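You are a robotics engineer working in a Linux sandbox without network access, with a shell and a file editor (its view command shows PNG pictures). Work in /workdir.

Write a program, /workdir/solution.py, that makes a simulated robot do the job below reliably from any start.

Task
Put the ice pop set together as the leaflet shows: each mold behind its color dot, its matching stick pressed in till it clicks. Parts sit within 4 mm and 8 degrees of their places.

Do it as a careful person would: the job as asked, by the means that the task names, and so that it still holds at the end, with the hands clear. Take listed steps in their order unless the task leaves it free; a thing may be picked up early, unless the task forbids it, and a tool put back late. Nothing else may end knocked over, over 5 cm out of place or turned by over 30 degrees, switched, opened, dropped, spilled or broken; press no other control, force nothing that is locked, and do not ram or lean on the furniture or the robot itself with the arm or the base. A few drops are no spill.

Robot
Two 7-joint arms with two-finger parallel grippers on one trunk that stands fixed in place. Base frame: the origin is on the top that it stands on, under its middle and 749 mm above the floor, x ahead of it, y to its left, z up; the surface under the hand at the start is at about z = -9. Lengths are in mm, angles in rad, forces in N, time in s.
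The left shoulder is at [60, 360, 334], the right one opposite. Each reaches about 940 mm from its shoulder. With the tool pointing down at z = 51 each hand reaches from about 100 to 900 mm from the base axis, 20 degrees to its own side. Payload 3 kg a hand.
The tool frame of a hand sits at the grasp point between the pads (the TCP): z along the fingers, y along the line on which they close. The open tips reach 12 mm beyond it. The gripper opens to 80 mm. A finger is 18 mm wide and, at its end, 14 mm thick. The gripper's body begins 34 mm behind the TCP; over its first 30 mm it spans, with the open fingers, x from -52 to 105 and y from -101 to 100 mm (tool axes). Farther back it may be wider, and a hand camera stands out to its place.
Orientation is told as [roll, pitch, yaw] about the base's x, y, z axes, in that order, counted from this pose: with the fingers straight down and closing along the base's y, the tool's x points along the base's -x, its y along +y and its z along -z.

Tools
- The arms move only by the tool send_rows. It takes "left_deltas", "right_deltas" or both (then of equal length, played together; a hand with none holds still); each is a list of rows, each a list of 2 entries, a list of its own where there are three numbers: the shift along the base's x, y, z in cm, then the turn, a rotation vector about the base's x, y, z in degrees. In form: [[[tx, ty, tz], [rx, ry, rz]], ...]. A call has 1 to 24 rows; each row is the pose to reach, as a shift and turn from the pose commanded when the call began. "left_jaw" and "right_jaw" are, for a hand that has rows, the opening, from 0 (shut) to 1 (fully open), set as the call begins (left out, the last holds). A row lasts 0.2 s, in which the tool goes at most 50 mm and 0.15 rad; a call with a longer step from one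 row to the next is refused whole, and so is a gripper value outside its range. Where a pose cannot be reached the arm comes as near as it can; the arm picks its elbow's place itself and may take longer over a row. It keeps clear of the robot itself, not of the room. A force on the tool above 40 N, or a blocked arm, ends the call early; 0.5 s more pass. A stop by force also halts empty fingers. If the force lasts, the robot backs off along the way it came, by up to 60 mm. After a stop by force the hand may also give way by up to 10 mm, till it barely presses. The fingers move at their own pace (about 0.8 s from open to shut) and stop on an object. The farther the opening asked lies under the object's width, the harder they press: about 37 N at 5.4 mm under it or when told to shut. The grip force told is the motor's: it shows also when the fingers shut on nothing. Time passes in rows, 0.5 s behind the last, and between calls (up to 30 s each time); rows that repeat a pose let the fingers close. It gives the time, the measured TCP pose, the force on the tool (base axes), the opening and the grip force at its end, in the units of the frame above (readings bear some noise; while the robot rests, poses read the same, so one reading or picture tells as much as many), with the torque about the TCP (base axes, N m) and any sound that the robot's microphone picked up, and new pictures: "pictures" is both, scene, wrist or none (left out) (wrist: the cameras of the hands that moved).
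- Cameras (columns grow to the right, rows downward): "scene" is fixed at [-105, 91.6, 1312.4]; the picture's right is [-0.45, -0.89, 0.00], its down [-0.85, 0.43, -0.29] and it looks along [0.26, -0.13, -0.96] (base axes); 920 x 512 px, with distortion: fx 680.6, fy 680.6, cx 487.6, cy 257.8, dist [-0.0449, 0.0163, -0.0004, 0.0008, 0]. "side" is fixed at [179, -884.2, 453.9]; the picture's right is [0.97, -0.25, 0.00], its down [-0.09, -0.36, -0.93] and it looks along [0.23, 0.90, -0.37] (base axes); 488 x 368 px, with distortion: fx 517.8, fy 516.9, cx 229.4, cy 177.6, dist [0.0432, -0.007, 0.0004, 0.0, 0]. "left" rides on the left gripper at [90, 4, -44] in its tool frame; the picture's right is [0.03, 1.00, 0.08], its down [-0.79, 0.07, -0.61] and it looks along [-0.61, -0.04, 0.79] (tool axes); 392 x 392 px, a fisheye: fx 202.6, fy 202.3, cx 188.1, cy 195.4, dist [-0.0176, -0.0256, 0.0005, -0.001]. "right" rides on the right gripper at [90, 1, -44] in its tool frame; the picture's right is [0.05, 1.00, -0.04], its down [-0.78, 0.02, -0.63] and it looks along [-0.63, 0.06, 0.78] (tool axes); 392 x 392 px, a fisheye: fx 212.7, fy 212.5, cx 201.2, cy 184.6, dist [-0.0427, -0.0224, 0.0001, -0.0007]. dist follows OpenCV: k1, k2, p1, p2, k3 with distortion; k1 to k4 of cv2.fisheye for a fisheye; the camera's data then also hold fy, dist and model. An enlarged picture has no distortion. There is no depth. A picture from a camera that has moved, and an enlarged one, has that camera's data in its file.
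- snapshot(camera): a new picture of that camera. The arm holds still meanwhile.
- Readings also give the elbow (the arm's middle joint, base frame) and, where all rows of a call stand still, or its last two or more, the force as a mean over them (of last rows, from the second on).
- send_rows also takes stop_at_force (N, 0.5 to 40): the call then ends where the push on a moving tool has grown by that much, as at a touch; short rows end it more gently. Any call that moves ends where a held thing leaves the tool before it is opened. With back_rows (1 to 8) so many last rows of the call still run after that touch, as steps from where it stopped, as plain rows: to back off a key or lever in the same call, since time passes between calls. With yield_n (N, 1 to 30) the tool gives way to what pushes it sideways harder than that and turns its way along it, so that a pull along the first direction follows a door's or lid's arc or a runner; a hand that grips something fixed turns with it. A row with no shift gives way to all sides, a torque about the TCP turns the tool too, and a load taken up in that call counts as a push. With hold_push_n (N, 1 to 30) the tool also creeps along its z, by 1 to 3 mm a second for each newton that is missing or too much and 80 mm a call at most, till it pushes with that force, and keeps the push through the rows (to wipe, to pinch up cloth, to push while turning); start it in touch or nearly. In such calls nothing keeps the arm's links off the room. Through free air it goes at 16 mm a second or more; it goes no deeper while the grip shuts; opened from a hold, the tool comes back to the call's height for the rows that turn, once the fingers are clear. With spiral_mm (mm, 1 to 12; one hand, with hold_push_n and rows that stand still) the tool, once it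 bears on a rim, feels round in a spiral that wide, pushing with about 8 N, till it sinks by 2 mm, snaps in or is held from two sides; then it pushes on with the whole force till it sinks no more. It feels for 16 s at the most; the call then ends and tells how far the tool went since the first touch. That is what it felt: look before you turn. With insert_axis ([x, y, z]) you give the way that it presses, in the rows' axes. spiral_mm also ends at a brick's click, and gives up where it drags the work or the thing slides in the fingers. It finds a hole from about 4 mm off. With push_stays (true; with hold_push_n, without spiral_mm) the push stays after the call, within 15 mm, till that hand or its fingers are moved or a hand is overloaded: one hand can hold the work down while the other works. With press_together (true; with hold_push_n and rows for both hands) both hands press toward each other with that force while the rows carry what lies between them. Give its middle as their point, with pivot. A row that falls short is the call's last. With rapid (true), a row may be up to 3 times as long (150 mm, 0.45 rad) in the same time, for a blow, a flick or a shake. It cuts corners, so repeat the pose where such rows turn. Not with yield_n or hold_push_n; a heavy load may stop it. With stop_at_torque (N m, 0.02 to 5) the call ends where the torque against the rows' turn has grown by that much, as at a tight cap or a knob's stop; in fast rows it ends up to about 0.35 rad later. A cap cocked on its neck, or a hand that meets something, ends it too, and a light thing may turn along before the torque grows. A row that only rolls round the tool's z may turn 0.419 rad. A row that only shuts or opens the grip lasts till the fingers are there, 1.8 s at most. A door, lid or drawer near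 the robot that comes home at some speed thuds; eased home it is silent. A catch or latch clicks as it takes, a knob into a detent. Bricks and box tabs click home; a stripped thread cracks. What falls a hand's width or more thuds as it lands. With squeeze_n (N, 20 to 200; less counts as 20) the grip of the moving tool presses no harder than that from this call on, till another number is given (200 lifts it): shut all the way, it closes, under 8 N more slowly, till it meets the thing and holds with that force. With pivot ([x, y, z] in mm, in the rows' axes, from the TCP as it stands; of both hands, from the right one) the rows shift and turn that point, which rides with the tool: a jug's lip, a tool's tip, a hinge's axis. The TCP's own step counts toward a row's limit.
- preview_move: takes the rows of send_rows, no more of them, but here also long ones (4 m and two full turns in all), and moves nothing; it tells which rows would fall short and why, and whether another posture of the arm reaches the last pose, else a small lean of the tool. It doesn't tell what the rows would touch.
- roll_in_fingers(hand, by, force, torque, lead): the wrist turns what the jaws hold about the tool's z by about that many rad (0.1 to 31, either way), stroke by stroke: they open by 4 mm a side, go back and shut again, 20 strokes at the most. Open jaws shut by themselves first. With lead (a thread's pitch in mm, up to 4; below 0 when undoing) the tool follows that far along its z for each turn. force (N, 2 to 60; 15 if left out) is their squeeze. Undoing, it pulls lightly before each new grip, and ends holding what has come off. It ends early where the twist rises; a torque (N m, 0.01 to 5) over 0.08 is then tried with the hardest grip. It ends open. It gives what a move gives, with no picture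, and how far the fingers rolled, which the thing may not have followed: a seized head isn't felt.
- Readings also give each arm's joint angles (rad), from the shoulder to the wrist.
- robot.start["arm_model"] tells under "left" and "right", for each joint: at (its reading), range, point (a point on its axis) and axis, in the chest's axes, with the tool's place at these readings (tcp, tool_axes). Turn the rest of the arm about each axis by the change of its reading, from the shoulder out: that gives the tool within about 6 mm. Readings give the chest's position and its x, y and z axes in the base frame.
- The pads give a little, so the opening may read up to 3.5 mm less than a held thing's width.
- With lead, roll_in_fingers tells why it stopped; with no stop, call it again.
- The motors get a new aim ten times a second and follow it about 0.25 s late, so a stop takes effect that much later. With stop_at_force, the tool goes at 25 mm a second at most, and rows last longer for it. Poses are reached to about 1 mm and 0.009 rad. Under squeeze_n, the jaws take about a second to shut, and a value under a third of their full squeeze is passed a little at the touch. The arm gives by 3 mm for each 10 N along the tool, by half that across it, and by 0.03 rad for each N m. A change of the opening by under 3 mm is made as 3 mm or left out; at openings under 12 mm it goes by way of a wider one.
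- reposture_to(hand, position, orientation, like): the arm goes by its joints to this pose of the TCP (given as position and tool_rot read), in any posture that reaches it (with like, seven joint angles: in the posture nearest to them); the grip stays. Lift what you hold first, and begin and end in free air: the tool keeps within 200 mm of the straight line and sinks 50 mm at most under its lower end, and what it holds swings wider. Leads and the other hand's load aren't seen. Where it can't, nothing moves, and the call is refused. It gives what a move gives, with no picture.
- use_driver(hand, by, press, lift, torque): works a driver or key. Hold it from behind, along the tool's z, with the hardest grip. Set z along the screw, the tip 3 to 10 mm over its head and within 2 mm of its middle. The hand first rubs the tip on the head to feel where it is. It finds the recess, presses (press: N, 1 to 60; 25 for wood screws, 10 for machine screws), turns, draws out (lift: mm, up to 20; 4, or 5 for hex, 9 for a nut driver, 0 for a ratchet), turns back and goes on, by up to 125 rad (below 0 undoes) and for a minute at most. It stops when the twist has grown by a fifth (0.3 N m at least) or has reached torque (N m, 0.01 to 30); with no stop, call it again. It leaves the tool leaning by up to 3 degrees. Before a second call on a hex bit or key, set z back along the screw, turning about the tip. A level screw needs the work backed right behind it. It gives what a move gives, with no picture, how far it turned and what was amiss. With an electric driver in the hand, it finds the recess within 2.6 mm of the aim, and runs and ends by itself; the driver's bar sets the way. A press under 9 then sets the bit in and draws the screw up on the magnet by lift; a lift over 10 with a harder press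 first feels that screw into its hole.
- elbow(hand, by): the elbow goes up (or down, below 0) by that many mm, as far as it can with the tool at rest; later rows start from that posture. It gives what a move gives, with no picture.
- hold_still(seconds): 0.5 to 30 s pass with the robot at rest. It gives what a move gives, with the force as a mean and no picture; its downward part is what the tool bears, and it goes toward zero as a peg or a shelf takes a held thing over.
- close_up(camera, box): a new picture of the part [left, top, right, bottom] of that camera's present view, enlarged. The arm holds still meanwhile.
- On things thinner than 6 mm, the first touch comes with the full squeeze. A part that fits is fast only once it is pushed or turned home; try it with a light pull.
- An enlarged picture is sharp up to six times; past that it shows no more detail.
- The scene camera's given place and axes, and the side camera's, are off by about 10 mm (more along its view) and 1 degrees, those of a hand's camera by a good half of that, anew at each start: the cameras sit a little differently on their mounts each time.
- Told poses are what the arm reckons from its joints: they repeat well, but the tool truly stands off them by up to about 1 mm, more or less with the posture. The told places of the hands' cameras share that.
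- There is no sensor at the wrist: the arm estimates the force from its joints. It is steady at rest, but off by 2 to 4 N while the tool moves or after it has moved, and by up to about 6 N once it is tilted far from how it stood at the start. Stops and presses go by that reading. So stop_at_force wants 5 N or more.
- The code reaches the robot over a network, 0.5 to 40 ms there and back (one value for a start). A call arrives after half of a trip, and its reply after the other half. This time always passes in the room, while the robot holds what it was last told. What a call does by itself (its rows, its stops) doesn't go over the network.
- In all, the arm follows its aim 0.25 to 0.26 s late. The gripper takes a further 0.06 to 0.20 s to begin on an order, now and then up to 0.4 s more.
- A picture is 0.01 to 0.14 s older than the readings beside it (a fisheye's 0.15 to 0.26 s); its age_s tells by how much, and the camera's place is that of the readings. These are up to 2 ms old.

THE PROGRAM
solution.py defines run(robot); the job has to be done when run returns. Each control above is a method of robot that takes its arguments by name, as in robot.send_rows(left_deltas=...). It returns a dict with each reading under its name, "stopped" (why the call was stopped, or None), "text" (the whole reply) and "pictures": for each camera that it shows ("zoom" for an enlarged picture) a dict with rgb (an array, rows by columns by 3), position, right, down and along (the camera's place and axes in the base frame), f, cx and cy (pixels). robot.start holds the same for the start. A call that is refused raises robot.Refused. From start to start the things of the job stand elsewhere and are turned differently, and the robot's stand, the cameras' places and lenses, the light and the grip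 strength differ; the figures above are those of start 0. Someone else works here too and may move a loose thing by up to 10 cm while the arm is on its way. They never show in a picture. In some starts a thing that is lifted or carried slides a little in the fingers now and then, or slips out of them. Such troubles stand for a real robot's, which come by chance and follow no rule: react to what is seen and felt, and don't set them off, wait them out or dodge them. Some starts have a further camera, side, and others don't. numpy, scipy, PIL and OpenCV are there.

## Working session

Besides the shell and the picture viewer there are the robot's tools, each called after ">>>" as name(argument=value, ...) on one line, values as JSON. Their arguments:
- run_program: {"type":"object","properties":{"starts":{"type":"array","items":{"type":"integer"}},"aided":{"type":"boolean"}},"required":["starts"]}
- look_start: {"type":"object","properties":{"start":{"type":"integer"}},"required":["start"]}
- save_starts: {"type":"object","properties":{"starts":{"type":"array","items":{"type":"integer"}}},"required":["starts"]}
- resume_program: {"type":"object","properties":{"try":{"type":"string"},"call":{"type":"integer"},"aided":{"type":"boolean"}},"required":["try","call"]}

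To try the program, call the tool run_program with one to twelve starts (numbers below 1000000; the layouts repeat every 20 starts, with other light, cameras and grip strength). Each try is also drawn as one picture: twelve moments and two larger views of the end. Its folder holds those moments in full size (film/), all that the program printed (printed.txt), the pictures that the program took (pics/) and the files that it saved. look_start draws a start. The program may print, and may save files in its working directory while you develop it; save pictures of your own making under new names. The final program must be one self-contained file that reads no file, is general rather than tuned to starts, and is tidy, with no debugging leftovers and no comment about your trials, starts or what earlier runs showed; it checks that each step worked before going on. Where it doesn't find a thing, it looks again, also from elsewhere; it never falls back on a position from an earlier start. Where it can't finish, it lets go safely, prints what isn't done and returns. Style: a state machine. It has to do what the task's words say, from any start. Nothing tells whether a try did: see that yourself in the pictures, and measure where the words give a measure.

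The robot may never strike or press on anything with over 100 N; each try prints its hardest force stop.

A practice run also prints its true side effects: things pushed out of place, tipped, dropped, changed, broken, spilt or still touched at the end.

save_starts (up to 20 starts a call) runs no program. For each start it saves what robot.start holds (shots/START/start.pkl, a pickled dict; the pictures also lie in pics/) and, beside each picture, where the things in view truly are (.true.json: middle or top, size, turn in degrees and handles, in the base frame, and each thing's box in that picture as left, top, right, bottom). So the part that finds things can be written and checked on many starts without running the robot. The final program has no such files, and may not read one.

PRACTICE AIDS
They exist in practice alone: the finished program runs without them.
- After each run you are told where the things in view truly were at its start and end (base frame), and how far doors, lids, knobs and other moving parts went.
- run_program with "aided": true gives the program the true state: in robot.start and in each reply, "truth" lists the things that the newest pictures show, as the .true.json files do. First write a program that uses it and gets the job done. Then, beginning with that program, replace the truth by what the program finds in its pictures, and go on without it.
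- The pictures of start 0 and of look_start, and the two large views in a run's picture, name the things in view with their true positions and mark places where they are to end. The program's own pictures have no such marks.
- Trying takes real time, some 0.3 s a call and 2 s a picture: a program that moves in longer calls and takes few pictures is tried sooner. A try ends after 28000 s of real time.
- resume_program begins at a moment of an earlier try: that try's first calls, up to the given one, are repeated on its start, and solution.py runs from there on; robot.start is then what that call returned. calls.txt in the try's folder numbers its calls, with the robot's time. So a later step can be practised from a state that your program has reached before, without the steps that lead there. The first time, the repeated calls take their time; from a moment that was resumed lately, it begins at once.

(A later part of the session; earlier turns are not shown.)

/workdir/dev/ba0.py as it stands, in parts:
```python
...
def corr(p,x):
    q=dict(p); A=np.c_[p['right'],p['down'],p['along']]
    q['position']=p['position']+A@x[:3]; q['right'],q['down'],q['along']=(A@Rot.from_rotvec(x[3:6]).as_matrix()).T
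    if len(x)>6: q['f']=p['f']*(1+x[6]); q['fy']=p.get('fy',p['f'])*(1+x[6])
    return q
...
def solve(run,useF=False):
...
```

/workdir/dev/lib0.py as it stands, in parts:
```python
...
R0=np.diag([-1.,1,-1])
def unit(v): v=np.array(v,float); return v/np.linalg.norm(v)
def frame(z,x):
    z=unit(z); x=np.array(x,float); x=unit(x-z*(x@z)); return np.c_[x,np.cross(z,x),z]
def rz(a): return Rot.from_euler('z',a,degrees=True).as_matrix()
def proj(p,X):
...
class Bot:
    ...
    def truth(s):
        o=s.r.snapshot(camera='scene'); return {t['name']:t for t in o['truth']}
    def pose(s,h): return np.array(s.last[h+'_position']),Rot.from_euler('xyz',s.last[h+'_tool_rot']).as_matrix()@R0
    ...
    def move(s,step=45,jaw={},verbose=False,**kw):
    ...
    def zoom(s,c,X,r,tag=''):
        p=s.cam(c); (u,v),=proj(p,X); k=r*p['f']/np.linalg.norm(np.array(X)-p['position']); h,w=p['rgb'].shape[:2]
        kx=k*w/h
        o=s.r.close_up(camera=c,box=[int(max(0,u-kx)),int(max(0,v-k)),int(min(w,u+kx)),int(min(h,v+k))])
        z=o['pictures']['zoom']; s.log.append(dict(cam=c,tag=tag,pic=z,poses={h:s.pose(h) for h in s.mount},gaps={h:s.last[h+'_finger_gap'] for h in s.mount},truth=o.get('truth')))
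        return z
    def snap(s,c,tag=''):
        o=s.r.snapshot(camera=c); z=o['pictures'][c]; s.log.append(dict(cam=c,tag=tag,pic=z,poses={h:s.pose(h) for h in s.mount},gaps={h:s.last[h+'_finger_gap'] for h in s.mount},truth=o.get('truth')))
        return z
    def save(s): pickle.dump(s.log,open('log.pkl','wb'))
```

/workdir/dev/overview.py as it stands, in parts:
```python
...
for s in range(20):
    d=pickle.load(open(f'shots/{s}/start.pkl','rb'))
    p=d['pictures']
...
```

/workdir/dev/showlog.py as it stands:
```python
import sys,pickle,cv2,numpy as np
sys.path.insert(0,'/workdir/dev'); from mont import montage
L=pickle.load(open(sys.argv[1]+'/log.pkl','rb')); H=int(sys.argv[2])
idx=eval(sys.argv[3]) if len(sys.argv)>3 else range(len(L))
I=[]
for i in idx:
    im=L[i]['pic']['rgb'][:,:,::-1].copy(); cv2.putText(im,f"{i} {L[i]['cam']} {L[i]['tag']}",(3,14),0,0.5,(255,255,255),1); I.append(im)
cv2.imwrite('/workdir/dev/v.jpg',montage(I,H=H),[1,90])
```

```bash
cd /workdir; cat > dev/ba1.py <<'E'
import sys,re; sys.path.insert(0,'dev')
from ba0 import *
def chain(m,q):
    R=np.eye(3); t=np.array([0,0,334.]); P=[];A=[]
    for p,a,d in zip(np.array(m['point']),np.array(m['axis']),q-np.array(m['at'])):
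        P.append(R@p+t);A.append(R@a); Q=Rot.from_rotvec(a*d).as_matrix(); t=t+R@(p-Q@p); R=R@Q
    return np.array(P),np.array(A),R@m['tcp']+t,R@np.array(m['tool_axes']).T
for run in sys.argv[1:]:
    L,T,s,C,R,obs,names,X,D,o=solve(run)
    M=pickle.load(open('shots/'+run.split('start')[1]+'/start.pkl','rb'))['arm_model']
    Q={'left':[],'right':[]}
    for l in open(run+'/printed.txt'):
        m=re.search(r'(left|right) err.* q \[(.*?)\]',l)
        if m: Q[m[1]].append(chain(M[m[1]],np.array(m[2].split(),float)))
    for e,_,_ in obs[1:]:
        h=e['cam']; e['ch']=min(Q[h],key=lambda c:np.linalg.norm(c[2]-e['poses'][h][0]))
    for mode in ['none','joints','pp','both']:
        def res(x,show=False):
            D=x[:18].reshape(6,3); X=x[18:39].reshape(3,7); dq=x[39:53].reshape(2,7); pp=x[53:].reshape(3,2); r=[]
            for e,uv,ok in obs:
                p=dict(e['pic']); k=names.index(e['cam'])
                if k:
                    P,A,_,_=e['ch']; w=dq[k-1]@A; p['position']=p['position']+dq[k-1]@np.cross(A,p['position']-P)
                    for a in('right','down','along'): p[a]=p[a]+np.cross(w,p[a])
                r.append(((proj(corr(p,X[k]),D)+pp[k]*p['f']-uv)[ok]).ravel()/0.2)
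            if show: print([round(float(np.sqrt((a**2).mean())*.2),2) for a in r]); 
            if show and mode=='none': print(r[1].reshape(-1,2).T*.2,r[5].reshape(-1,2).T*.2)
            return np.concatenate(r+[(X/np.array([5,5,5,.01,.01,.01,.01 if mode in('pp','both') else 1e-6])).ravel(),dq.ravel()/(0.002 if mode in('joints','both') else 1e-7),pp.ravel()/(0.01 if mode in('pp','both') else 1e-7)])
        o=least_squares(res,np.r_[D.ravel(),X.ravel(),np.zeros(20)],x_scale='jac'); x=o.x; print(run,mode,o.cost); res(x,True)
        XX=x[18:39].reshape(3,7); print(np.c_[XX[:,:3],np.degrees(XX[:,3:6]),XX[:,6]*100][1:],x[39:53]*1000,x[53:]*100); print(((x[:18].reshape(6,3)-C)@R/s).T)
E
python3 dev/ba1.py runs/005_start6; python3 dev/ba1.py runs/005_start15 | grep -A1 runs
```

```text
runs/005_start6 none 1948.1032425277745
[0.19, 1.55, 1.23, 1.16, 0.87, 2.31, 1.55, 1.28, 1.0]
[[ 2.36  2.63  1.54  1.55  2.25  2.42]
 [-0.12  0.02  0.04 -0.25  0.32  0.63]] [[-3.87 -2.5  -3.08 -3.34]
 [ 0.42 -0.03 -0.52 -0.54]]
[[ -4.19 -10.14  14.56  -0.56   2.51   0.54   0.  ]
 [  4.88 -10.09  21.41  -0.82  -0.93  -0.18   0.  ]] [-0. -0. -0.  0. -0.  0. -0.  0.  0. -0.  0. -0.  0. -0.] [-0.  0. -0.  0.  0. -0.]
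[[-65.67  -1.06  62.9  -65.42  -0.68  64.36]
 [  9.55  10.24  10.02 -50.92 -50.43 -50.1 ]
 [-12.91 -11.54  -9.87 -12.95 -12.22 -11.58]]
runs/005_start6 joints 275.0721572024331
[0.05, 0.4, 0.53, 0.36, 0.32, 0.29, 0.5, 0.18, 0.39]
[[ 0.74 -5.38  2.73 -0.11  1.57 -0.82  0.  ]
 [ 3.66 -6.94 14.21 -0.54 -0.49 -0.13  0.  ]] [ -7.9    5.6   -5.75 -10.77 -14.16   6.18   1.25   0.42  -1.04  -6.    -8.95 -15.4    4.73  -0.62] [ 0.  0. -0. -0. -0. -0.]
[[-62.2    5.06  71.94 -60.78   6.4   73.38]
 [  7.42   8.8   10.23 -56.09 -54.4  -52.77]
 [ -9.09  -7.71  -6.52  -9.02  -7.68  -6.56]]
runs/005_start6 pp 1688.6693252270338
[0.08, 1.38, 1.03, 1.1, 0.71, 2.23, 1.18, 1.3, 0.87]
[[ -3.69 -15.45  15.93  -2.33   1.85   0.59   5.38]
 [  5.91 -19.53  33.21   1.6    0.4    0.07   2.71]] [-0. -0. -0.  0. -0.  0. -0. -0.  0. -0.  0. -0.  0. -0.] [-0.47  0.57 -0.87  3.93  3.04 -5.53]
[[-63.56  -1.07  60.68 -63.42  -0.88  61.55]
 [  9.46   9.99   9.7  -48.97 -48.59 -48.25]
 [-22.22 -20.49 -18.94 -22.05 -21.17 -20.23]]
runs/005_start6 both 234.46533334340677
[0.13, 0.32, 0.46, 0.35, 0.3, 0.32, 0.44, 0.13, 0.33]
[[ 0.78 -5.77  0.02 -0.    0.8  -0.74  1.59]
 [ 3.52 -7.54 12.52  0.45 -0.51 -0.09  0.96]] [ -6.83   6.79  -5.66 -10.86 -13.33   4.55   1.23  -0.56   2.86  -6.78  -7.57 -14.7    2.76  -0.52] [ 0.26  1.57 -1.3  -0.26 -0.01 -2.26]
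[[-62.84   4.45  70.95 -61.74   5.59  72.3 ]
 [  7.08   8.24   9.43 -56.5  -54.89 -53.32]
 [ -9.63  -8.15  -6.85  -9.62  -8.23  -7.02]]
runs/005_start15 none 249.30179479011298
[0.22, 0.35, 0.74, 0.32, 0.5, 0.22, 0.78, 0.42, 0.3]
--
runs/005_start15 joints 55.76860912457395
[0.2, 0.32, 0.18, 0.14, 0.24, 0.11, 0.17, 0.12, 0.19]
--
runs/005_start15 pp 233.15400171901916
[0.24, 0.33, 0.68, 0.36, 0.44, 0.23, 0.74, 0.44, 0.28]
--
runs/005_start15 both 53.06484952129606
[0.21, 0.31, 0.18, 0.14, 0.23, 0.12, 0.16, 0.11, 0.18]
```

```bash
cd /workdir; cat > dev/lib1.py <<'E'
LOG=open('log.txt','w')
def print(*a): LOG.write(' '.join(map(str,a))+'\n'); LOG.flush()
class Kin:
    def __init__(s,m,chest):
        s.at=np.array(m['at']); s.lo,s.hi=np.array(m['range']).T; s.P=np.array(m['point'])+chest; s.A=np.array([unit(a) for a in m['axis']])
        s.tcp=np.array(m['tcp'])+chest; s.R=np.array(m['tool_axes']).T
    def fk(s,q):
        R=np.eye(3); t=np.zeros(3); P=[];A=[]
        for p,a,d in zip(s.P,s.A,q-s.at):
            P.append(R@p+t);A.append(R@a); Q=Rot.from_rotvec(a*d).as_matrix(); t=t+R@(p-Q@p); R=R@Q
        return np.array(P),np.array(A),R@s.tcp+t,R@s.R
    def ik(s,p,Rg):
        best=None; sg=np.sign(s.A[0,2]); d=np.array(p)-s.P[0]
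        for q7 in(-2.8,-0.8,1.2):
            q=np.array([sg*np.arctan2(d[1],d[0]),-0.2,0,2.4,0,0.9,q7])
            for it in range(80):
                P,A,t,R=s.fk(q); J=np.r_[np.cross(A,t-P).T/300,A.T]; e=np.r_[(p-t)/300,Rot.from_matrix(Rg@R.T).as_rotvec()]
                g=np.zeros(7); g[2]=q[2]*0.3; g+=np.maximum(0,q-s.hi+0.3)-np.maximum(0,s.lo+0.3-q)
                Ji=J.T@np.linalg.inv(J@J.T+1e-3*np.eye(6)); dq=Ji@e-(it<70)*(g-Ji@J@g); q=np.clip(q+dq/max(1,abs(dq).max()/0.4),s.lo+.02,s.hi-.02)
            c=np.linalg.norm(e)*1000+abs(q[2])
            if best is None or c<best[0]: best=(c,q)
        return best[1]
class Bot2(Bot):
    def __init__(s,r):
        Bot.__init__(s,r); s.k={h:Kin(r.start['arm_model'][h],np.array(r.start['chest position'])) for h in s.mount}
    def rep(s,h,tag,p=None,R=None):
        o=s.o; p0,Rc=s.pose(h)
        extra=[l for l in o['text'].split('\n') if not l.startswith(('t:','left_','right_','chest','left joints','right joints'))]
        print(o['t'],tag,h,*(('err',p0-p,np.degrees(Rot.from_matrix(Rc@R.T).as_rotvec())) if p is not None else (p0,)),'gap',o[h+'_finger_gap'],o[h+'_grasp_force'],'F',o[h+'_wrist_force'],o['stopped'] or '',extra or '')
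    def upd(s,o): s.last.update(o); s.o=o; return o
    def go(s,h,p,R,tag=''):
        q=s.k[h].ik(np.array(p,float),R)
        try: s.upd(s.r.reposture_to(hand=h,position=[float(v) for v in p],orientation=list(Rot.from_matrix(R@R0).as_euler('xyz')),like=list(q)))
        except s.r.Refused as e: print('REFUSED',e,q,s.last[h+'_joint angles']); return s.line(h,p,R)
        s.rep(h,'go '+tag,p,R); dq=np.array(s.last[h+'_joint angles'])-q
        if abs(dq).max()>0.05: print('   q',q,'dq',dq)
    def line(s,h,p,R=None,tag='',step=40,rest=2,gap=None,**kw):
        p0,Rc=s.pose(h); R=Rc if R is None else R; p=p0 if p is None else p; d=np.array(p)-p0; w=Rot.from_matrix(R@Rc.T).as_rotvec()
        n=int(max(1,np.ceil(max(np.linalg.norm(d)/step,np.linalg.norm(w)/0.145))))
        rows=[[list(d*min(i,n)/n/10),list(np.degrees(w)*min(i,n)/n)] for i in range(1,n+rest+1)][:24]
        if gap is not None: kw[h+'_jaw']=gap/80
        s.upd(s.r.send_rows(**{h+'_deltas':rows},**kw)); s.rep(h,'line '+tag,p,R)
    def tr(s,n):
        t={t['name']:t for t in s.r.snapshot(camera='side')['truth']}.get(n); print('      TRUTH',n,t and (t['centre'],t['yaw'],t['tilt'],t['foot_top_z'])); return t
def aim(b,h,X,dist,az,el):
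    a,e=np.radians([az,el]); v=np.array([np.cos(a)*np.cos(e),np.sin(a)*np.cos(e),np.sin(e)])
    R=rz(az-180)@Rot.from_euler('y',max(el-72,0),degrees=True).as_matrix()@R0
    return np.array(X)+v*dist-R@b.mount[h][0],R
UP=np.array([0,0,1.])
E
cat dev/lib0.py dev/lib1.py - > solution.py <<'E'
def run(robot):
  b=Bot2(robot)
  try:
    PL=([330,500,300],R0); PR=([330,-500,300],R0)
    b.move(left=PL,right=PR)
    T=b.truth(); st=T['ice pop stand']; s=st['size'][0]/213; S=np.array([*st['centre'][:2],st['foot_top_z'][1]]); RS=rz(st['yaw']); z0=st['foot_top_z'][0]
    b.snap('scene','survey'); b.zoom('scene',S,135,'stand')
    for h in('left','right'):
        for az,el,d in [(180,85,260),(110,50,240),(180,50,230),(250,50,240)]:
            b.go(h,*aim(b,h,S,d,az,el)); b.upd(robot.hold_still(seconds=0.7)); b.rep(h,'still',*aim(b,h,S,d,az,el)); b.zoom(h,S,115,'stand'); b.log[-1]['q']=b.last[h+'_joint angles']
        b.go(h,*(PL if h=='left' else PR))
    slot={c:S+RS@np.array([x,y,0])*s for c,(x,y) in zip('red orange yellow green blue purple'.split(),[(x,y) for y in(32,-31.5) for x in(-67.5,0,67.5)])}
    yaw=(st['yaw']+110)%180-110; RI=rz(yaw)@R0
    for c in('orange','red'):
        t=T[c+' ice pop mold']; m=rz(t['yaw']-90)[:,0]; RL=frame(-UP,-m); p=np.array(t['centre'])-m*6; p[2]=z0+20
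        b.go('left',p+UP*100,RL); b.line('left',p+UP*40,RL,gap=54); b.line('left',p,RL,stop_at_force=10)
        b.line('left',None,gap=0,rest=5,squeeze_n=25,tag='grip'); b.zoom('left',p,55,'in hand'); b.line('left',p+UP*120,RL); b.zoom('left',p+UP*120,55,'in hand'); b.tr(c+' ice pop mold')
        u=unit([0,-1,1]); n=unit([0,1,1]); P=np.array([350,30,220.]); RL=frame(-n,-u)
        b.go('left',P,RL); u2=unit(u+0.07*n); RR=frame(-u2,[-1,0,0]); mouth=P-n*4+u2*(6+41.5*s)
        b.go('right',mouth+u2*70,RR); b.line('right',None,gap=45); b.zoom('right',P+u*10,60,'offered'); b.zoom('scene',P+u*10,60,'offered'); b.tr(c+' ice pop mold')
        b.line('right',mouth-u2*2,RR,stop_at_force=10); b.line('right',None,gap=0,rest=5,squeeze_n=25,tag='grip'); b.rep('left','other'); b.snap('right','both')
        b.line('left',None,gap=60,rest=4); b.line('left',P+n*70+u*20,RL); b.zoom('left',P+u*10,60,'taken'); b.zoom('right',P+u*10,45,'taken'); b.tr(c+' ice pop mold')
        b.go('left',*PL)
        seat=slot[c].copy(); seat[2]=z0+(4+83)*s-2
        b.go('right',seat+UP*110,RI); b.line('right',seat+UP*55,RI); b.line('right',seat+UP*55,RI); b.zoom('right',slot[c]+UP*30,60,'over'); b.tr(c+' ice pop mold')
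        b.line('right',seat-UP*6,RI,stop_at_force=8,step=10); b.tr(c+' ice pop mold'); b.line('right',None,gap=40,rest=4); b.line('right',seat+UP*110,RI); b.tr(c+' ice pop mold'); b.zoom('right',seat-UP*15,50,'placed'); b.zoom('side',seat-UP*40,80,'placed')
        b.go('right',[350,-200,300],R0)
    for c in('orange','red'):
        t=T[c+' ice pop stick']; R=rz(t['yaw']%180-180)@R0; p=np.array(t['centre']); p[2]=t['foot_top_z'][1]-20
        b.go('right',p+UP*100,R); b.line('right',p+UP*40,R,gap=30); b.line('right',p,R,stop_at_force=10); b.line('right',None,gap=0,rest=5,squeeze_n=200,tag='grip')
        b.line('right',p+UP*120,R); b.zoom('right',p+UP*95,45,'stick'); b.tr(c+' ice pop stick')
        if c=='orange':
            X=np.array([350,-50,230.])
            for yw in(0,-90):
                b.go('right',X,rz(yw)@R0); RL=frame([0,-0.7,-0.7],[0,1,-1]); b.go('left',X+[0,170,-45]-RL@b.mount['left'][0],RL); b.upd(robot.hold_still(seconds=0.7)); b.zoom('left',X-UP*28,55,'stick'); b.zoom('left',X-UP*22,30,'stick'); b.go('left',*PL)
        seat=slot[c].copy(); seat[2]=z0+(4+83)*s+41*s-20
        b.go('right',seat+UP*110,RI); b.line('right',seat+UP*20,RI,stop_at_force=10); b.line('right',seat+UP*14,RI); b.zoom('right',seat-UP*15,40,'over'); b.tr(c+' ice pop stick')
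        b.line('right',seat-UP*8,RI,stop_at_force=6,step=5); b.tr(c+' ice pop stick')
        for k in range(8): 
            b.line('right',b.pose('right')[0]-UP*1,rest=1)
            if b.last['right_wrist_force'][2]>30: break
        b.tr(c+' ice pop stick'); b.line('right',b.pose('right')[0]+UP*7);b.line('right',None,gap=30,rest=4); b.line('right',seat+UP*110,RI); b.tr(c+' ice pop stick'); b.tr(c+' ice pop mold'); b.zoom('side',seat-UP*40,80,'placed')
  finally: b.save()
E
```

```text
(no output)
```

>>> run_program(starts=[6], aided=true)

```text
start 6: the program ran to its end; ended at 222 s after 176 calls; force stops 0; side effects: none; picture: runs/006_start6/film.png
truly, at the start (base frame, mm): ice pop stand middle [320.0, 14.0, 22.0], turned 29.0 degrees; red ice pop mold middle [311.0, 273.0, 14.0], turned 91.0 degrees; orange ice pop mold middle [293.0, 202.0, 14.0], turned 90.0 degrees; yellow ice pop mold middle [445.0, 359.0, 14.0], turned 74.0 degrees; green ice pop mold middle [427.0, 281.0, 14.0], turned 97.0 degrees; blue ice pop mold middle [449.0, 190.0, 14.0], turned 53.0 degrees; purple ice pop mold middle [310.0, 355.0, 14.0], turned 91.0 degrees; red ice pop stick middle [412.0, -352.0, 61.0], turned -76.0 degrees; orange ice pop stick middle [328.0, -283.0, 61.0], turned 105.0 degrees; yellow ice pop stick middle [329.0, -353.0, 61.0], turned 91.0 degrees; green ice pop stick middle [327.0, -212.0, 61.0], turned -88.0 degrees; blue ice pop stick middle [410.0, -212.0, 61.0], turned 91.0 degrees; purple ice pop stick middle [411.0, -282.0, 61.0], turned 91.0 degrees; bamboo drying board middle [369.0, -282.0, 30.0], turned -89.0 degrees; leaflet middle [630.0, -12.0, 130.0], turned -90.0 degrees; mold tray middle [372.0, 274.0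, 5.0], turned -89.0 degrees
truly, at the end (base frame, mm): ice pop stand middle [319.0, 14.0, 22.0], turned 29.0 degrees; red ice pop mold middle [244.0, 8.0, 46.0], turned 29.0 degrees; orange ice pop mold middle [303.0, 42.0, 46.0], turned 29.0 degrees; yellow ice pop mold middle [445.0, 359.0, 14.0], turned 74.0 degrees; green ice pop mold middle [427.0, 281.0, 14.0], turned 97.0 degrees; blue ice pop mold middle [449.0, 190.0, 14.0], turned 53.0 degrees; purple ice pop mold middle [310.0, 355.0, 14.0], turned 91.0 degrees; red ice pop stick middle [244.0, 9.0, 95.0], turned 29.0 degrees; orange ice pop stick middle [303.0, 42.0, 80.0], turned -151.0 degrees; yellow ice pop stick middle [328.0, -353.0, 61.0], turned 91.0 degrees; green ice pop stick middle [327.0, -212.0, 61.0], turned -88.0 degrees; blue ice pop stick middle [409.0, -211.0, 61.0], turned 91.0 degrees; purple ice pop stick middle [410.0, -282.0, 61.0], turned 91.0 degrees; bamboo drying board middle [369.0, -282.0, 30.0], turned -89.0 degrees; mold tray middle [372.0, 274.0, 5.0], turned -89.0 degrees; leaflet middle [630.0, -12.0, 130.0], turned -90.0 degrees
```

```bash
cd /workdir; sed -n '3,8p' runs/006_start6/log.txt | cut -c1-230; echo ...; sed -n '21,200p' runs/006_start6/log.txt | sed 's/  */ /g' | cut -c1-260 | awk 'NR<32 || NR>56' | head -85; python3 dev/showlog.py runs/006_start6 392 "[10,12,14,15,16,17,18,19,30,31,32,33,34,35,36,38]"
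```

```text
6.4 go  left err [-0.55 -1.19  0.16] [ 0.28  0.01 -0.06] gap 80.0 0.0 F [-0.1, 1.7, -0.2]  
7.6 still left err [ 0.05 -0.19  0.06] [ 0.11  0.01 -0.08] gap 80.0 0.1 F [-0.3, 1.1, -0.2]  
9.7 go  left err [ 0.14 -0.64 -0.15] [0.11 0.04 0.1 ] gap 80.0 0.1 F [-0.2, 0.4, -0.1]  
10.9 still left err [ 0.24 -0.64 -0.25] [ 0.11  0.04 -0.02] gap 80.0 0.1 F [0.0, 0.2, 0.0]  
13.6 go  left err [-0.15  0.11 -0.29] [0.   0.   0.11] gap 80.0 0.1 F [0.9, 1.4, -0.3]  
   q [ 1.04 -0.19 -0.    2.73 -0.    0.6   1.04] dq [-0.08  0.    0.08 -0.    0.03 -0.   -0.02]
...
37.6 still right err [ 0.53 0.13 -0.19] [ 0.11 -0.11 0. ] gap 80.0 0.1 F [0.7, 0.4, -1.2] 
40.3 go right err [-0.36 0.63 0.35] [0.15 0.07 0.02] gap 80.0 0.0 F [-0.9, 0.3, -0.4] 
41.5 still right err [-0.36 0.63 0.25] [ 0.04 0.11 -0.1 ] gap 80.0 0.0 F [-0.8, 0.3, -0.4] 
44.5 go right err [-0.6 -0.2 0. ] [ 0.23 -0.29 0.12] gap 80.0 0.1 F [0.6, 0.6, -1.3] 
47.2 go left err [-0.2 -0.1 -0.3] [0.06 0. 0. ] gap 80.0 0.0 F [0.7, 0.4, 0.7] 
 q [ 0.61 -0.32 0. 3.02 0. 0.35 0.61] dq [-0.85 -0.2 1.18 0.02 1.02 0.22 -0.66]
49.0 line left err [-0.1 0.1 0.4] [ 0. 0. -0.11] gap 54.0 0.0 F [-0.7, 0.4, 0.6] 
51.6 line left err [ 0.5 0.2 -0.3] [ 0.06 -0.11 0. ] gap 54.0 0.0 F [-0.3, 1.1, -0.1] 
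53.7 line grip left err [ 0. 0.1 -0.1] [ 0. 0.11 -0. ] gap 43.3 24.6 F [-0.3, 1.0, -0.1] 
55.5 line left err [-0.5 -0.3 0.2] [-0.11 -0. 0.11] gap 43.3 24.3 F [0.2, 0.0, -0.6] 
 TRUTH orange ice pop mold ([292.0, 203.0, 134.0], 90.0, 86, [116.0, 152.0])
59.1 go left err [-0.3 -0.1 0. ] [0.19 0. 0.1 ] gap 43.3 24.8 F [1.5, -1.2, -2.8] 
61.8 go right err [ 0.1 0.12 -0.14] [0.03 0. 0.11] gap 80.0 0.0 F [-0.6, -0.8, -1.2] 
63.3 line right err [-0.1 0. 0. ] [0.06 0. 0. ] gap 45.0 0.0 F [-0.5, -0.8, -1.2] 
 TRUTH orange ice pop mold ([350.0, 24.0, 222.0], 0.0, 41, [180.0, 264.0])
67.2 line right err [ 0.2 0.09 -0. ] [0.03 0. 0.11] gap 45.0 0.1 F [-0.7, -1.0, -1.5] 
69.5 line grip right err [-0.2 0. 0.2] [-0.11 -0. 0. ] gap 29.3 23.9 F [0.1, 0.5, 0.3] 
69.5 other left [349.6 29.5 219.6] gap 43.3 25.1 F [1.1, -2.5, -4.4] 
71.2 line left err [0.2 0.2 0.1] [0. 0. 0.] gap 60.4 0.1 F [1.8, -0.9, -2.6] 
72.5 line left err [0.4 0.14 0.16] [-0.26 0.2 -0.21] gap 60.4 0.0 F [0.9, -0.6, -2.7] 
 TRUTH orange ice pop mold ([350.0, 24.0, 221.0], 0.0, 42, [179.0, 263.0])
75.2 go left err [-0.4 0.4 -0.2] [ 0. -0.29 0. ] gap 60.4 0.0 F [0.9, 1.0, -0.3] 
77.7 go right err [-0.39 -0.21 0.37] [-0.2 -0.11 -0.12] gap 29.3 24.4 F [0.4, -0.2, 0.4] 
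 q [ 1.03 -0.01 -0. 2.48 0. 0.67 0.52] dq [-0.14 -0. 0.14 -0. -0. 0. 0. ]
79.0 line right err [-0.09 0.19 -0.63] [ 0.18 -0.09 0.34] gap 29.3 24.5 F [-0.2, 0.5, -0.7] 
80.1 line right err [ 0.81 -0.01 0.47] [ 0.18 -0.1 -0.18] gap 29.3 24.2 F [-0.3, 0.3, -1.0] 
 TRUTH orange ice pop mold ([304.0, 43.0, 98.0], 29.0, 1, [55.0, 141.0])
83.1 line right err [-0.09 0.29 9.07] [-0.31 0.09 -0.29] gap 29.3 23.8 F [-1.2, 0.1, 1.3] stopped in row 7 (right hand): the force on the tool changed by as much as was asked; the commanded pose now lies on the row's line, as far along as the tool got ["stoppe
 TRUTH orange ice pop mold ([303.0, 43.0, 46.0], 29.0, 0, [4.0, 89.0])
84.8 line right err [0. 0. 0.] [0. 0. 0.] gap 40.3 0.0 F [-1.3, 0.1, 1.2] 
86.3 line right err [-0.09 -0.11 0.17] [0.04 0.16 0.22] gap 40.3 0.2 F [0.6, 0.4, -0.2] 
 TRUTH red ice pop mold ([244.0, 9.0, 46.0], 29.0, 0, [4.0, 88.0])
127.7 line right err [-0.1 0. 0. ] [0. 0. 0.] gap 40.3 0.0 F [-1.2, 0.5, -0.6] 
129.2 line right err [-0.25 -0.97 0.57] [ 0.16 -0.04 -0.12] gap 40.3 0.0 F [0.8, -0.1, -0.9] 
 TRUTH red ice pop mold ([244.0, 9.0, 46.0], 29.0, 0, [4.0, 88.0])
130.9 go right err [-0.1 -0.3 -0.1] [0.23 0.17 0.23] gap 40.3 0.0 F [0.3, -0.1, 0.8] 
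132.9 go right err [ 0.4 -0.5 -0.1] [ 0.39 0.1 -0.29] gap 40.3 0.0 F [-0.4, -0.3, -0.2] 
 q [ 0.28 -0.64 -0. 3.02 0. 0.71 1.59] dq [-0.57 -0.13 0.75 0.02 0.69 0.15 -0.47]
134.7 line right err [-0.5 1.1 0. ] [-0.28 -0.07 0.17] gap 29.3 0.0 F [-0.1, 0.2, -0.1] 
137.2 line right err [ 0.4 -0.7 -0.1] [-0.28 -0.07 0.17] gap 29.3 0.0 F [0.0, 0.5, -0.4] 
139.3 line grip right err [0. 0. 0.] [0. 0. 0.] gap 12.3 31.1 F [0.1, 0.5, -0.4] 
141.0 line right err [-0.8 0.4 0.5] [0.22 0.06 0.17] gap 12.3 31.3 F [0.0, 0.1, -2.0] 
 TRUTH orange ice pop stick ([327.0, -282.0, 182.0], 105.0, 0, [132.0, 232.0])
143.8 go right err [ 0.6 0.2 -0.2] [ 0.11 -0.11 0. ] gap 12.3 31.4 F [-1.4, -0.1, 0.4] 
REFUSED it found no way there; nothing moved [ 0.78 -0.2 -0. 2.71 1.54 0.53 -2.16] [-0.497, -0.77, 0.019, 2.84, 0.012, 1.072, -0.49]
147.2 line left err [2.31 9.87 3.43] [-3.7 -0.16 0.38] gap 60.4 0.0 F [0.6, 31.7, 2.3] 
151.4 go left err [-0.1 0.6 0.4] [-0.17 -0.23 0.11] gap 60.4 0.0 F [0.1, 0.3, -0.4] 
158.1 go right err [0.4 0.3 0.2] [ 0. -0.11 0.22] gap 12.3 31.0 F [-0.7, -1.1, 0.1] 
 q [ 1.39 -0.25 -0.58 2.6 -0.2 0.77 -3.63] dq [ 0.26 -0.06 -0.26 -0.01 -0.13 0.02 -0.02]
REFUSED it found no way there; nothing moved [ 0.78 -0.2 -0. 2.71 1.54 0.53 -2.16] [-0.494, -0.77, 0.014, 2.84, 0.016, 1.072, -0.494]
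161.6 line left err [2.01 9.17 1.23] [-2.78 -0.36 0.59] gap 60.4 0.1 F [2.1, 28.5, -5.0] 
165.8 go left err [-0.1 0.2 0.2] [-0.06 0. 0. ] gap 60.4 0.0 F [-0.1, 0.1, 0.2] 
172.2 go right err [-0.29 -0.21 -0. ] [ 0.24 -0.19 0.16] gap 12.3 30.5 F [0.0, -0.6, -0.7] 
 q [ 1.03 -0.06 -0. 2.46 0. 0.73 0.52] dq [ 0.2 -0. -0.2 0.01 -0.02 -0.01 0.01]
176.4 line right err [0.41 0.69 7.6 ] [ 0.06 -0.1 -0.07] gap 12.3 30.9 F [1.1, 0.2, -1.0] stopped in row 4 (right hand): the force on the tool changed by as much as was asked; the commanded pose now lies on the row's line, as far along as the tool got ["stoppe
177.5 line right err [0.91 1.19 5.1 ] [ 0.14 -0.25 -0.12] gap 12.3 31.3 F [1.6, -0.2, 8.4] 
 TRUTH orange ice pop stick ([304.0, 43.0, 97.0], -151.0, 0, [47.0, 147.0])
179.2 line right err [0.11 0.29 9.9 ] [ 0.24 -0.2 -0.12] gap 12.3 30.7 F [-0.3, -0.3, 0.7] stopped in row 6 (right hand): the force on the tool changed by as much as was asked; the commanded pose now lies on the row's line, as far along as the tool got ['heard
 TRUTH orange ice pop stick ([303.0, 42.0, 80.0], -151.0, 0, [30.0, 130.0])
180.2 line right err [ 0.3 -0.4 1. ] [-0.14 0.25 -0. ] gap 12.3 30.9 F [2.4, 0.8, 2.7] 
181.1 line right err [-0.1 0.1 0.9] [0. 0. 0.] gap 12.3 31.0 F [1.4, 1.0, 4.7] 
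182.0 line right err [-0.1 0.1 0.9] [0. 0. 0.] gap 12.3 31.2 F [1.0, 0.2, 7.3] 
182.9 line right err [0.3 0. 1. ] [ 0.05 0.16 -0. ] gap 12.3 30.9 F [-0.8, -0.1, 9.8] 
183.8 line right err [-0.2 0.4 0.9] [-0.1 -0.06 0. ] gap 12.3 31.5 F [-0.3, -0.8, 12.3] 
184.7 line right err [ 0.2 -0.3 1. ] [ 0.15 0.08 -0. ] gap 12.3 30.7 F [-1.4, -0.1, 14.4] 
185.6 line right err [0.1 0.9 0.9] [-0.15 -0.08 0. ] gap 12.3 31.4 F [-1.3, -2.0, 16.9] 
186.5 line right err [0.4 0. 1. ] [0.1 0.18 0.06] gap 12.3 30.9 F [-2.6, -1.6, 19.0] 
 TRUTH orange ice pop stick ([304.0, 43.0, 80.0], -151.0, 0, [30.0, 130.0])
187.6 line right err [-0.7 -1.1 -6.7] [ 0.06 -0.23 -0.06] gap 12.3 30.7 F [0.7, 1.1, 2.7] 
189.5 line right err [-0.4 -0.8 -1. ] [-0.49 0.19 0. ] gap 30.4 0.0 F [-1.0, -0.3, 0.6] 
191.0 line right err [-0.29 -0.31 -0.1 ] [ 0.15 0.08 -0.12] gap 30.4 0.0 F [-0.6, 1.2, 0.0] 
 TRUTH orange ice pop stick ([303.0, 42.0, 80.0], -151.0, 0, [30.0, 130.0])
 TRUTH orange ice pop mold ([303.0, 42.0, 46.0], 29.0, 0, [4.0, 88.0])
193.8 go right err [-0.3 0. 0. ] [ 0.26 -0.11 -0.09] gap 30.4 0.0 F [-0.2, 0.9, -0.1] 
195.1 line right err [0.3 0.4 0.4] [-0.39 -0.1 0.08] gap 30.4 0.1 F [2.3, 0.0, 0.4] 
197.6 line right err [ 0.5 -0.4 -0.6] [0.22 0.29 0.08] gap 30.4 0.0 F [0.6, 0.1, 0.4] 
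199.7 line grip right err [0. 0. 0.] [ 0.13 -0.03 -0. ] gap 12.3 30.7 F [0.6, 0.1, 0.5] 
201.4 line right err [-0.7 0.2 0.2] [-0.29 0.22 0.14] gap 12.3 31.5 F [-0.3, 0.2, -1.4] 
 TRUTH red ice pop stick ([411.0, -351.0, 182.0], -76.0, 1, [132.0, 232.0])
203.9 go right err [-0.15 0.43 0.6 ] [-0.1 -0.06 0.11] gap 12.3 30.7 F [-0.7, 0.0, -0.6] 
208.2 line right err [0.15 0.53 7.3 ] [-0.1 -0.06 -0.01] gap 12.3 31.3 F [1.0, 0.7, -0.2] stopped in row 4 (right hand): the force on the tool changed by as much as was asked; the commanded pose now lies on the row's line, as far along as the tool got ["stoppe
209.3 line right err [0.85 1.53 6.6 ] [ 0.11 -0.2 -0.01] gap 12.3 30.7 F [1.1, 0.0, 11.4] 
 TRUTH red ice pop stick ([244.0, 10.0, 99.0], 29.0, 0, [49.0, 149.0])
210.2 line right err [ 0.55 0.63 27.2 ] [ 0.04 -0.31 -0.01] gap 12.3 30.1 F [1.0, 0.4, -0.7] stopped in row 2 (right hand): the force on the tool changed by as much as was asked; the commanded pose now lies on the row's line, as far along as the tool got ["sto
 TRUTH red ice pop stick ([244.0, 9.0, 98.0], 29.0, 1, [48.0, 148.0])
```

View /workdir/dev/v.jpg

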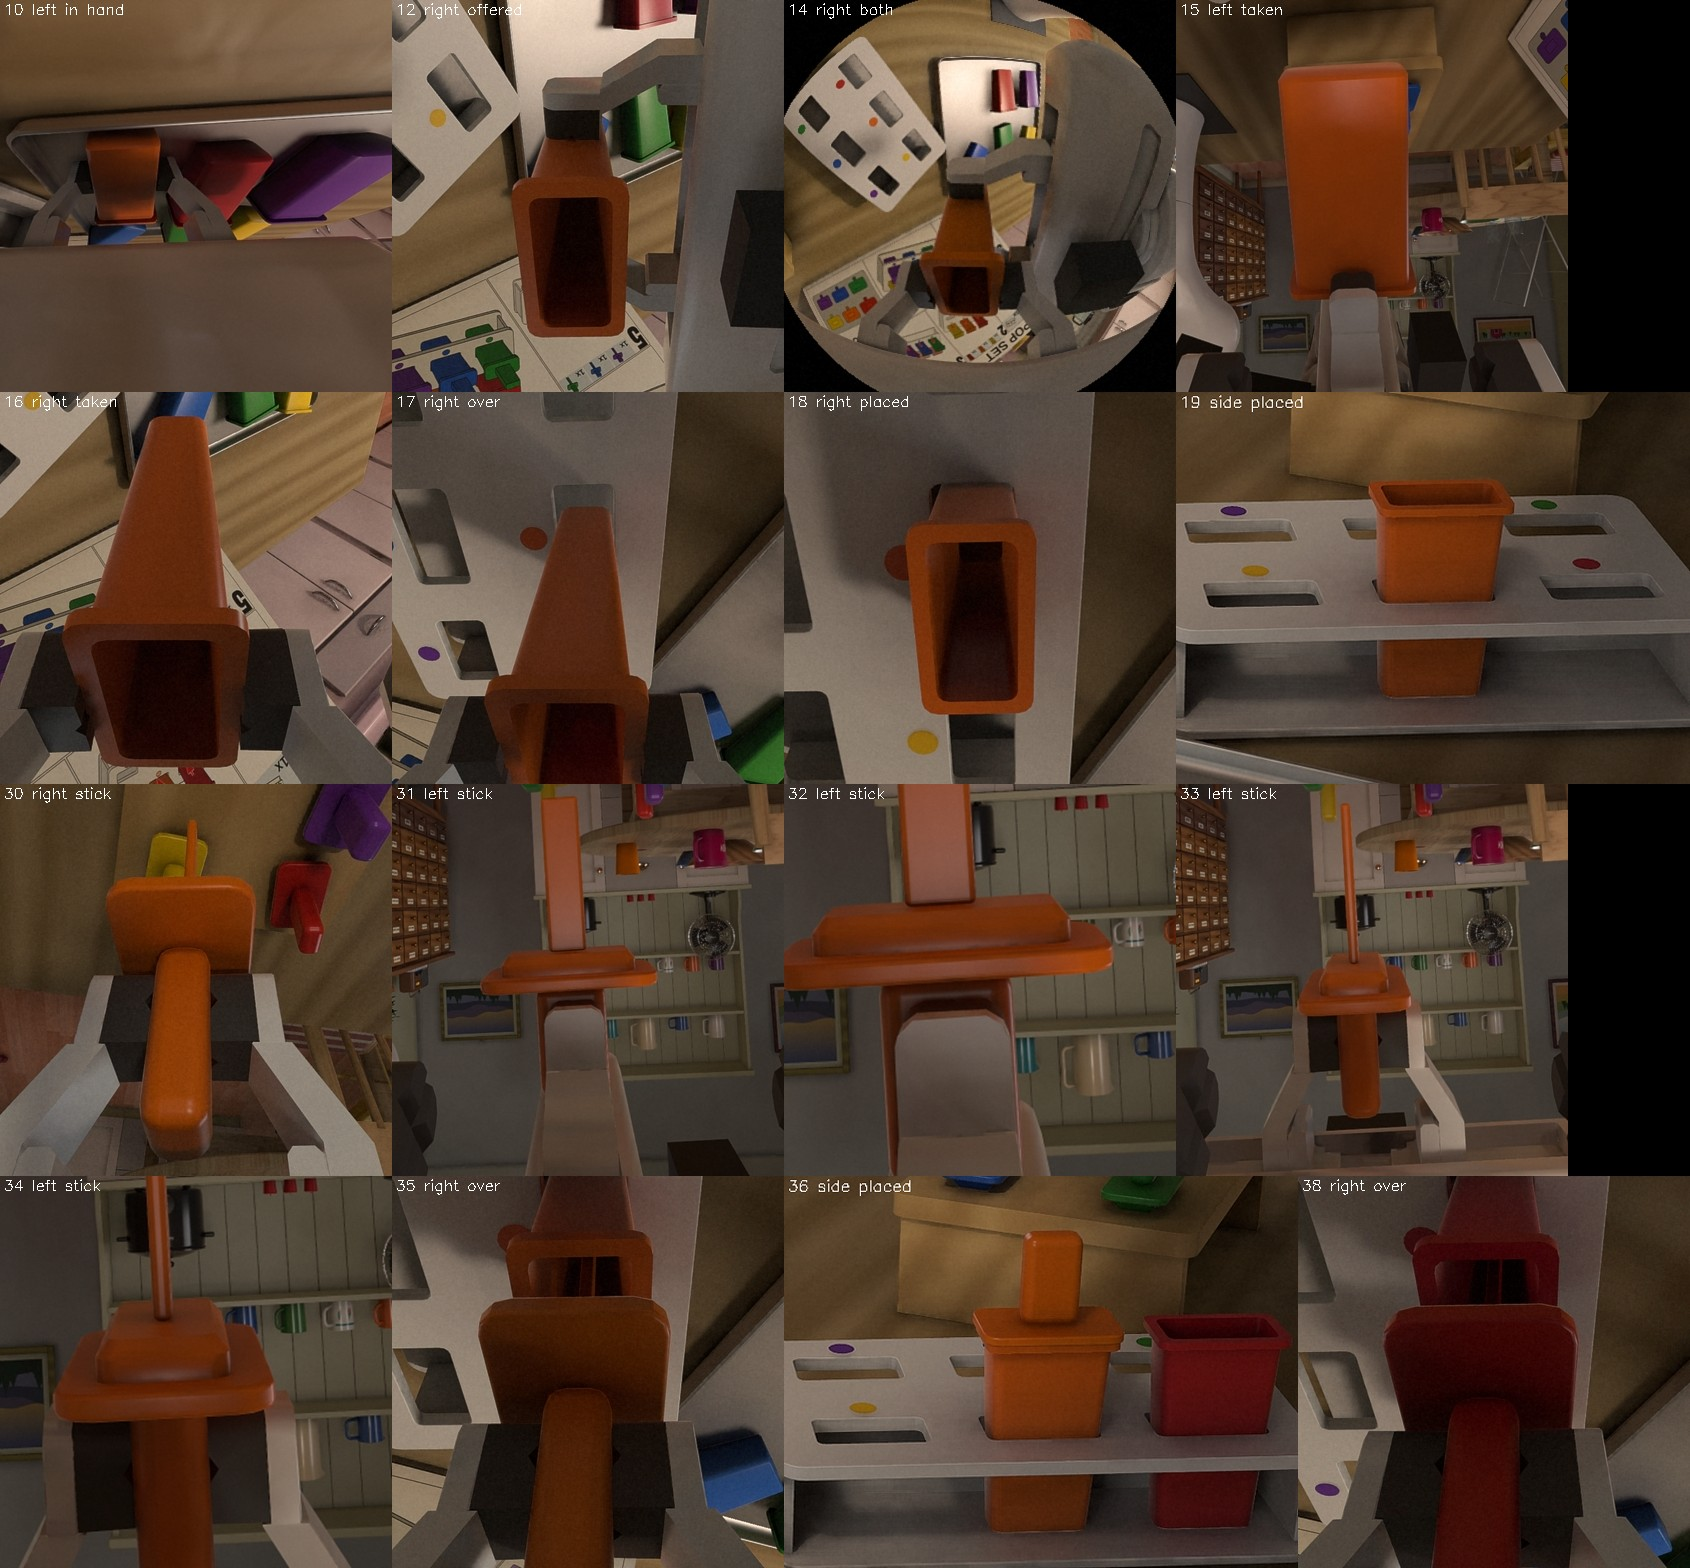

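```bash
cd /workdir; tail -16 runs/006_start6/log.txt | sed 's/  */ /g' | cut -c1-130; grep -n heard runs/006_start6/log.txt | cut -c200-500; grep -n " 17[0-9]\.\| 16[5-9]\." runs/006_start6/calls.txt
cat dev/lib0.py dev/lib1.py - > solution.py <<'E'
def run(robot):
  print(list(robot.start))
  if 'arm_model' not in robot.start: robot.start['arm_model']=pickle.load(open('/workdir/shots/6/start.pkl','rb'))['arm_model']
  b=Bot2(robot)
  try:
    p0,R=b.pose('right'); b.tr('orange ice pop stick'); b.tr('orange ice pop mold')
    p0[2]=128
    for dx,dy in [(0,0),(0,-1.5),(0,1.5),(0,-3),(0,3),(-2,0),(2,0),(-5,0),(5,0),(-9,0),(9,0)]:
        p=p0+R@[dx,dy,0]
        b.line('right',p,R); b.line('right',p-UP*26,R,stop_at_force=5,step=3); print('PROBE',dx,dy,(b.pose('right')[0]-p0)@R); b.tr('orange ice pop stick')
        if dx==9: b.zoom('side',p-UP*40,50,'probe'); b.zoom('right',p-UP*40,40,'probe')
        b.line('right',p,R); b.tr('orange ice pop mold')
  finally: b.save()
E
```

```text
210.2 line right err [ 0.55 0.63 27.2 ] [ 0.04 -0.31 -0.01] gap 12.3 30.1 F [1.0, 0.4, -0.7] stopped in row 2 (right hand): the fo
 TRUTH red ice pop stick ([244.0, 9.0, 98.0], 29.0, 1, [48.0, 148.0])
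211.2 line right err [-0.1 -0.2 0. ] [ 0.06 -0.1 -0.11] gap 12.3 31.7 F [1.2, 0.7, -0.7] 
212.1 line right err [0. 0. 1.1] [0. 0. 0.] gap 12.3 31.6 F [1.2, 0.7, -0.7] 
213.0 line right err [ 0.1 -0.3 -0.4] [0. 0. 0.] gap 12.3 31.0 F [0.9, 0.5, 0.1] 
213.9 line right err [0. 0.2 1. ] [0. 0. 0.] gap 12.3 30.8 F [0.7, 0.3, 2.5] 
214.8 line right err [ 0.3 -0.1 1. ] [-0.01 0.26 0.06] gap 12.3 30.7 F [1.2, 1.1, 5.3] 
215.7 line right err [0. 0. 0.9] [ 0.03 -0.05 0.06] gap 12.3 30.9 F [0.9, 1.0, 7.6] 
216.6 line right err [0. 0.1 1. ] [0. 0. 0.] gap 12.3 31.5 F [0.6, 0.2, 10.1] 
217.5 line right err [0.1 0.1 1. ] [-0.06 0.1 -0. ] gap 12.3 31.0 F [0.4, -0.6, 12.8] 
 TRUTH red ice pop stick ([244.0, 9.0, 95.0], 29.0, 0, [46.0, 145.0])
218.6 line right err [-0.3 -0.5 -5.3] [-0.1 -0.06 -0. ] gap 12.3 30.7 F [1.6, 0.7, -0.9] 
220.7 line right err [ 0. 0. -0.1] [0. 0. 0.] gap 30.4 0.1 F [1.2, 0.3, -0.6] 
222.2 line right err [-0.25 -0.17 0.3 ] [-0.04 0.31 -0.07] gap 30.4 0.1 F [0.0, 0.3, -1.5] 
 TRUTH red ice pop stick ([244.0, 9.0, 95.0], 29.0, 0, [46.0, 145.0])
 TRUTH red ice pop mold ([244.0, 8.0, 46.0], 29.0, 0, [4.0, 88.0])
se now lies on the row's line, as far along as the tool got ['heard: snap', "stopped in row 6 (right hand): the force on the tool changed by as much as was asked; the commanded pose now lies on the row's line, as far along as the tool got"]
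122:122 165.8 s reposture_to
123:123 172.2 s reposture_to
124:124 176.4 s send_rows
125:125 177.5 s send_rows
126:126 177.5 s close_up
127:127 177.5 s snapshot
128:128 179.2 s send_rows
129:129 179.2 s snapshot
```

>>> resume_program(try="runs/006_start6", call=123, aided=true)

```text
start 6: the program crashed; ended at 221 s after 59 calls; force stops 0; side effects: ip stick orange is still touched; picture: runs/007_start6/film.png
truly, at the start (base frame, mm): ice pop stand middle [320.0, 14.0, 22.0], turned 29.0 degrees; red ice pop mold middle [311.0, 273.0, 14.0], turned 91.0 degrees; orange ice pop mold middle [293.0, 202.0, 14.0], turned 90.0 degrees; yellow ice pop mold middle [445.0, 359.0, 14.0], turned 74.0 degrees; green ice pop mold middle [427.0, 281.0, 14.0], turned 97.0 degrees; blue ice pop mold middle [449.0, 190.0, 14.0], turned 53.0 degrees; purple ice pop mold middle [310.0, 355.0, 14.0], turned 91.0 degrees; red ice pop stick middle [412.0, -352.0, 61.0], turned -76.0 degrees; orange ice pop stick middle [328.0, -283.0, 61.0], turned 105.0 degrees; yellow ice pop stick middle [329.0, -353.0, 61.0], turned 91.0 degrees; green ice pop stick middle [327.0, -212.0, 61.0], turned -88.0 degrees; blue ice pop stick middle [410.0, -212.0, 61.0], turned 91.0 degrees; purple ice pop stick middle [411.0, -282.0, 61.0], turned 91.0 degrees; bamboo drying board middle [369.0, -282.0, 30.0], turned -89.0 degrees; leaflet middle [630.0, -12.0, 130.0], turned -90.0 degrees; mold tray middle [372.0, 274.0, 5.0], turned -89.0 degrees
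truly, at the end (base frame, mm): ice pop stand middle [311.0, 11.0, 22.0], turned 30.0 degrees; red ice pop mold middle [236.0, 5.0, 46.0], turned 30.0 degrees; orange ice pop mold middle [295.0, 38.0, 46.0], turned 29.0 degrees; yellow ice pop mold middle [445.0, 359.0, 14.0], turned 74.0 degrees; green ice pop mold middle [427.0, 281.0, 14.0], turned 97.0 degrees; blue ice pop mold middle [449.0, 190.0, 14.0], turned 53.0 degrees; purple ice pop mold middle [310.0, 355.0, 14.0], turned 91.0 degrees; red ice pop stick middle [411.0, -352.0, 61.0], turned -76.0 degrees; orange ice pop stick middle [295.0, 38.0, 80.0], turned -151.0 degrees; yellow ice pop stick middle [328.0, -353.0, 61.0], turned 91.0 degrees; green ice pop stick middle [327.0, -213.0, 61.0], turned -88.0 degrees; blue ice pop stick middle [409.0, -212.0, 61.0], turned 91.0 degrees; purple ice pop stick middle [410.0, -282.0, 61.0], turned 91.0 degrees; mold tray middle [372.0, 274.0, 5.0], turned -89.0 degrees; leaflet middle [630.0, -12.0, 130.0], turned -90.0 degrees; bamboo drying board middle [369.0, -282.0, 30.0], turned -89.0 degrees
Traceback (most recent call last):
  File "solution.py", line 126, in run
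    if dx==9: b.zoom('side',p-UP*40,50,'probe'); b.zoom('right',p-UP*40,40,'probe')
              ~~~~~~^^^^^^^^^^^^^^^^^^^^^^^^^^^
  File "solution.py", line 58, in zoom
    p=s.cam(c); (u,v),=proj(p,X); k=r*p['f']/np.linalg.norm(np.array(X)-p['position']); h,w=p['rgb'].shape[:2]
  File "solution.py", line 37, in cam
    p=dict(s.cams[c])
           ~~~~~~^^^
KeyError: 'side'
```

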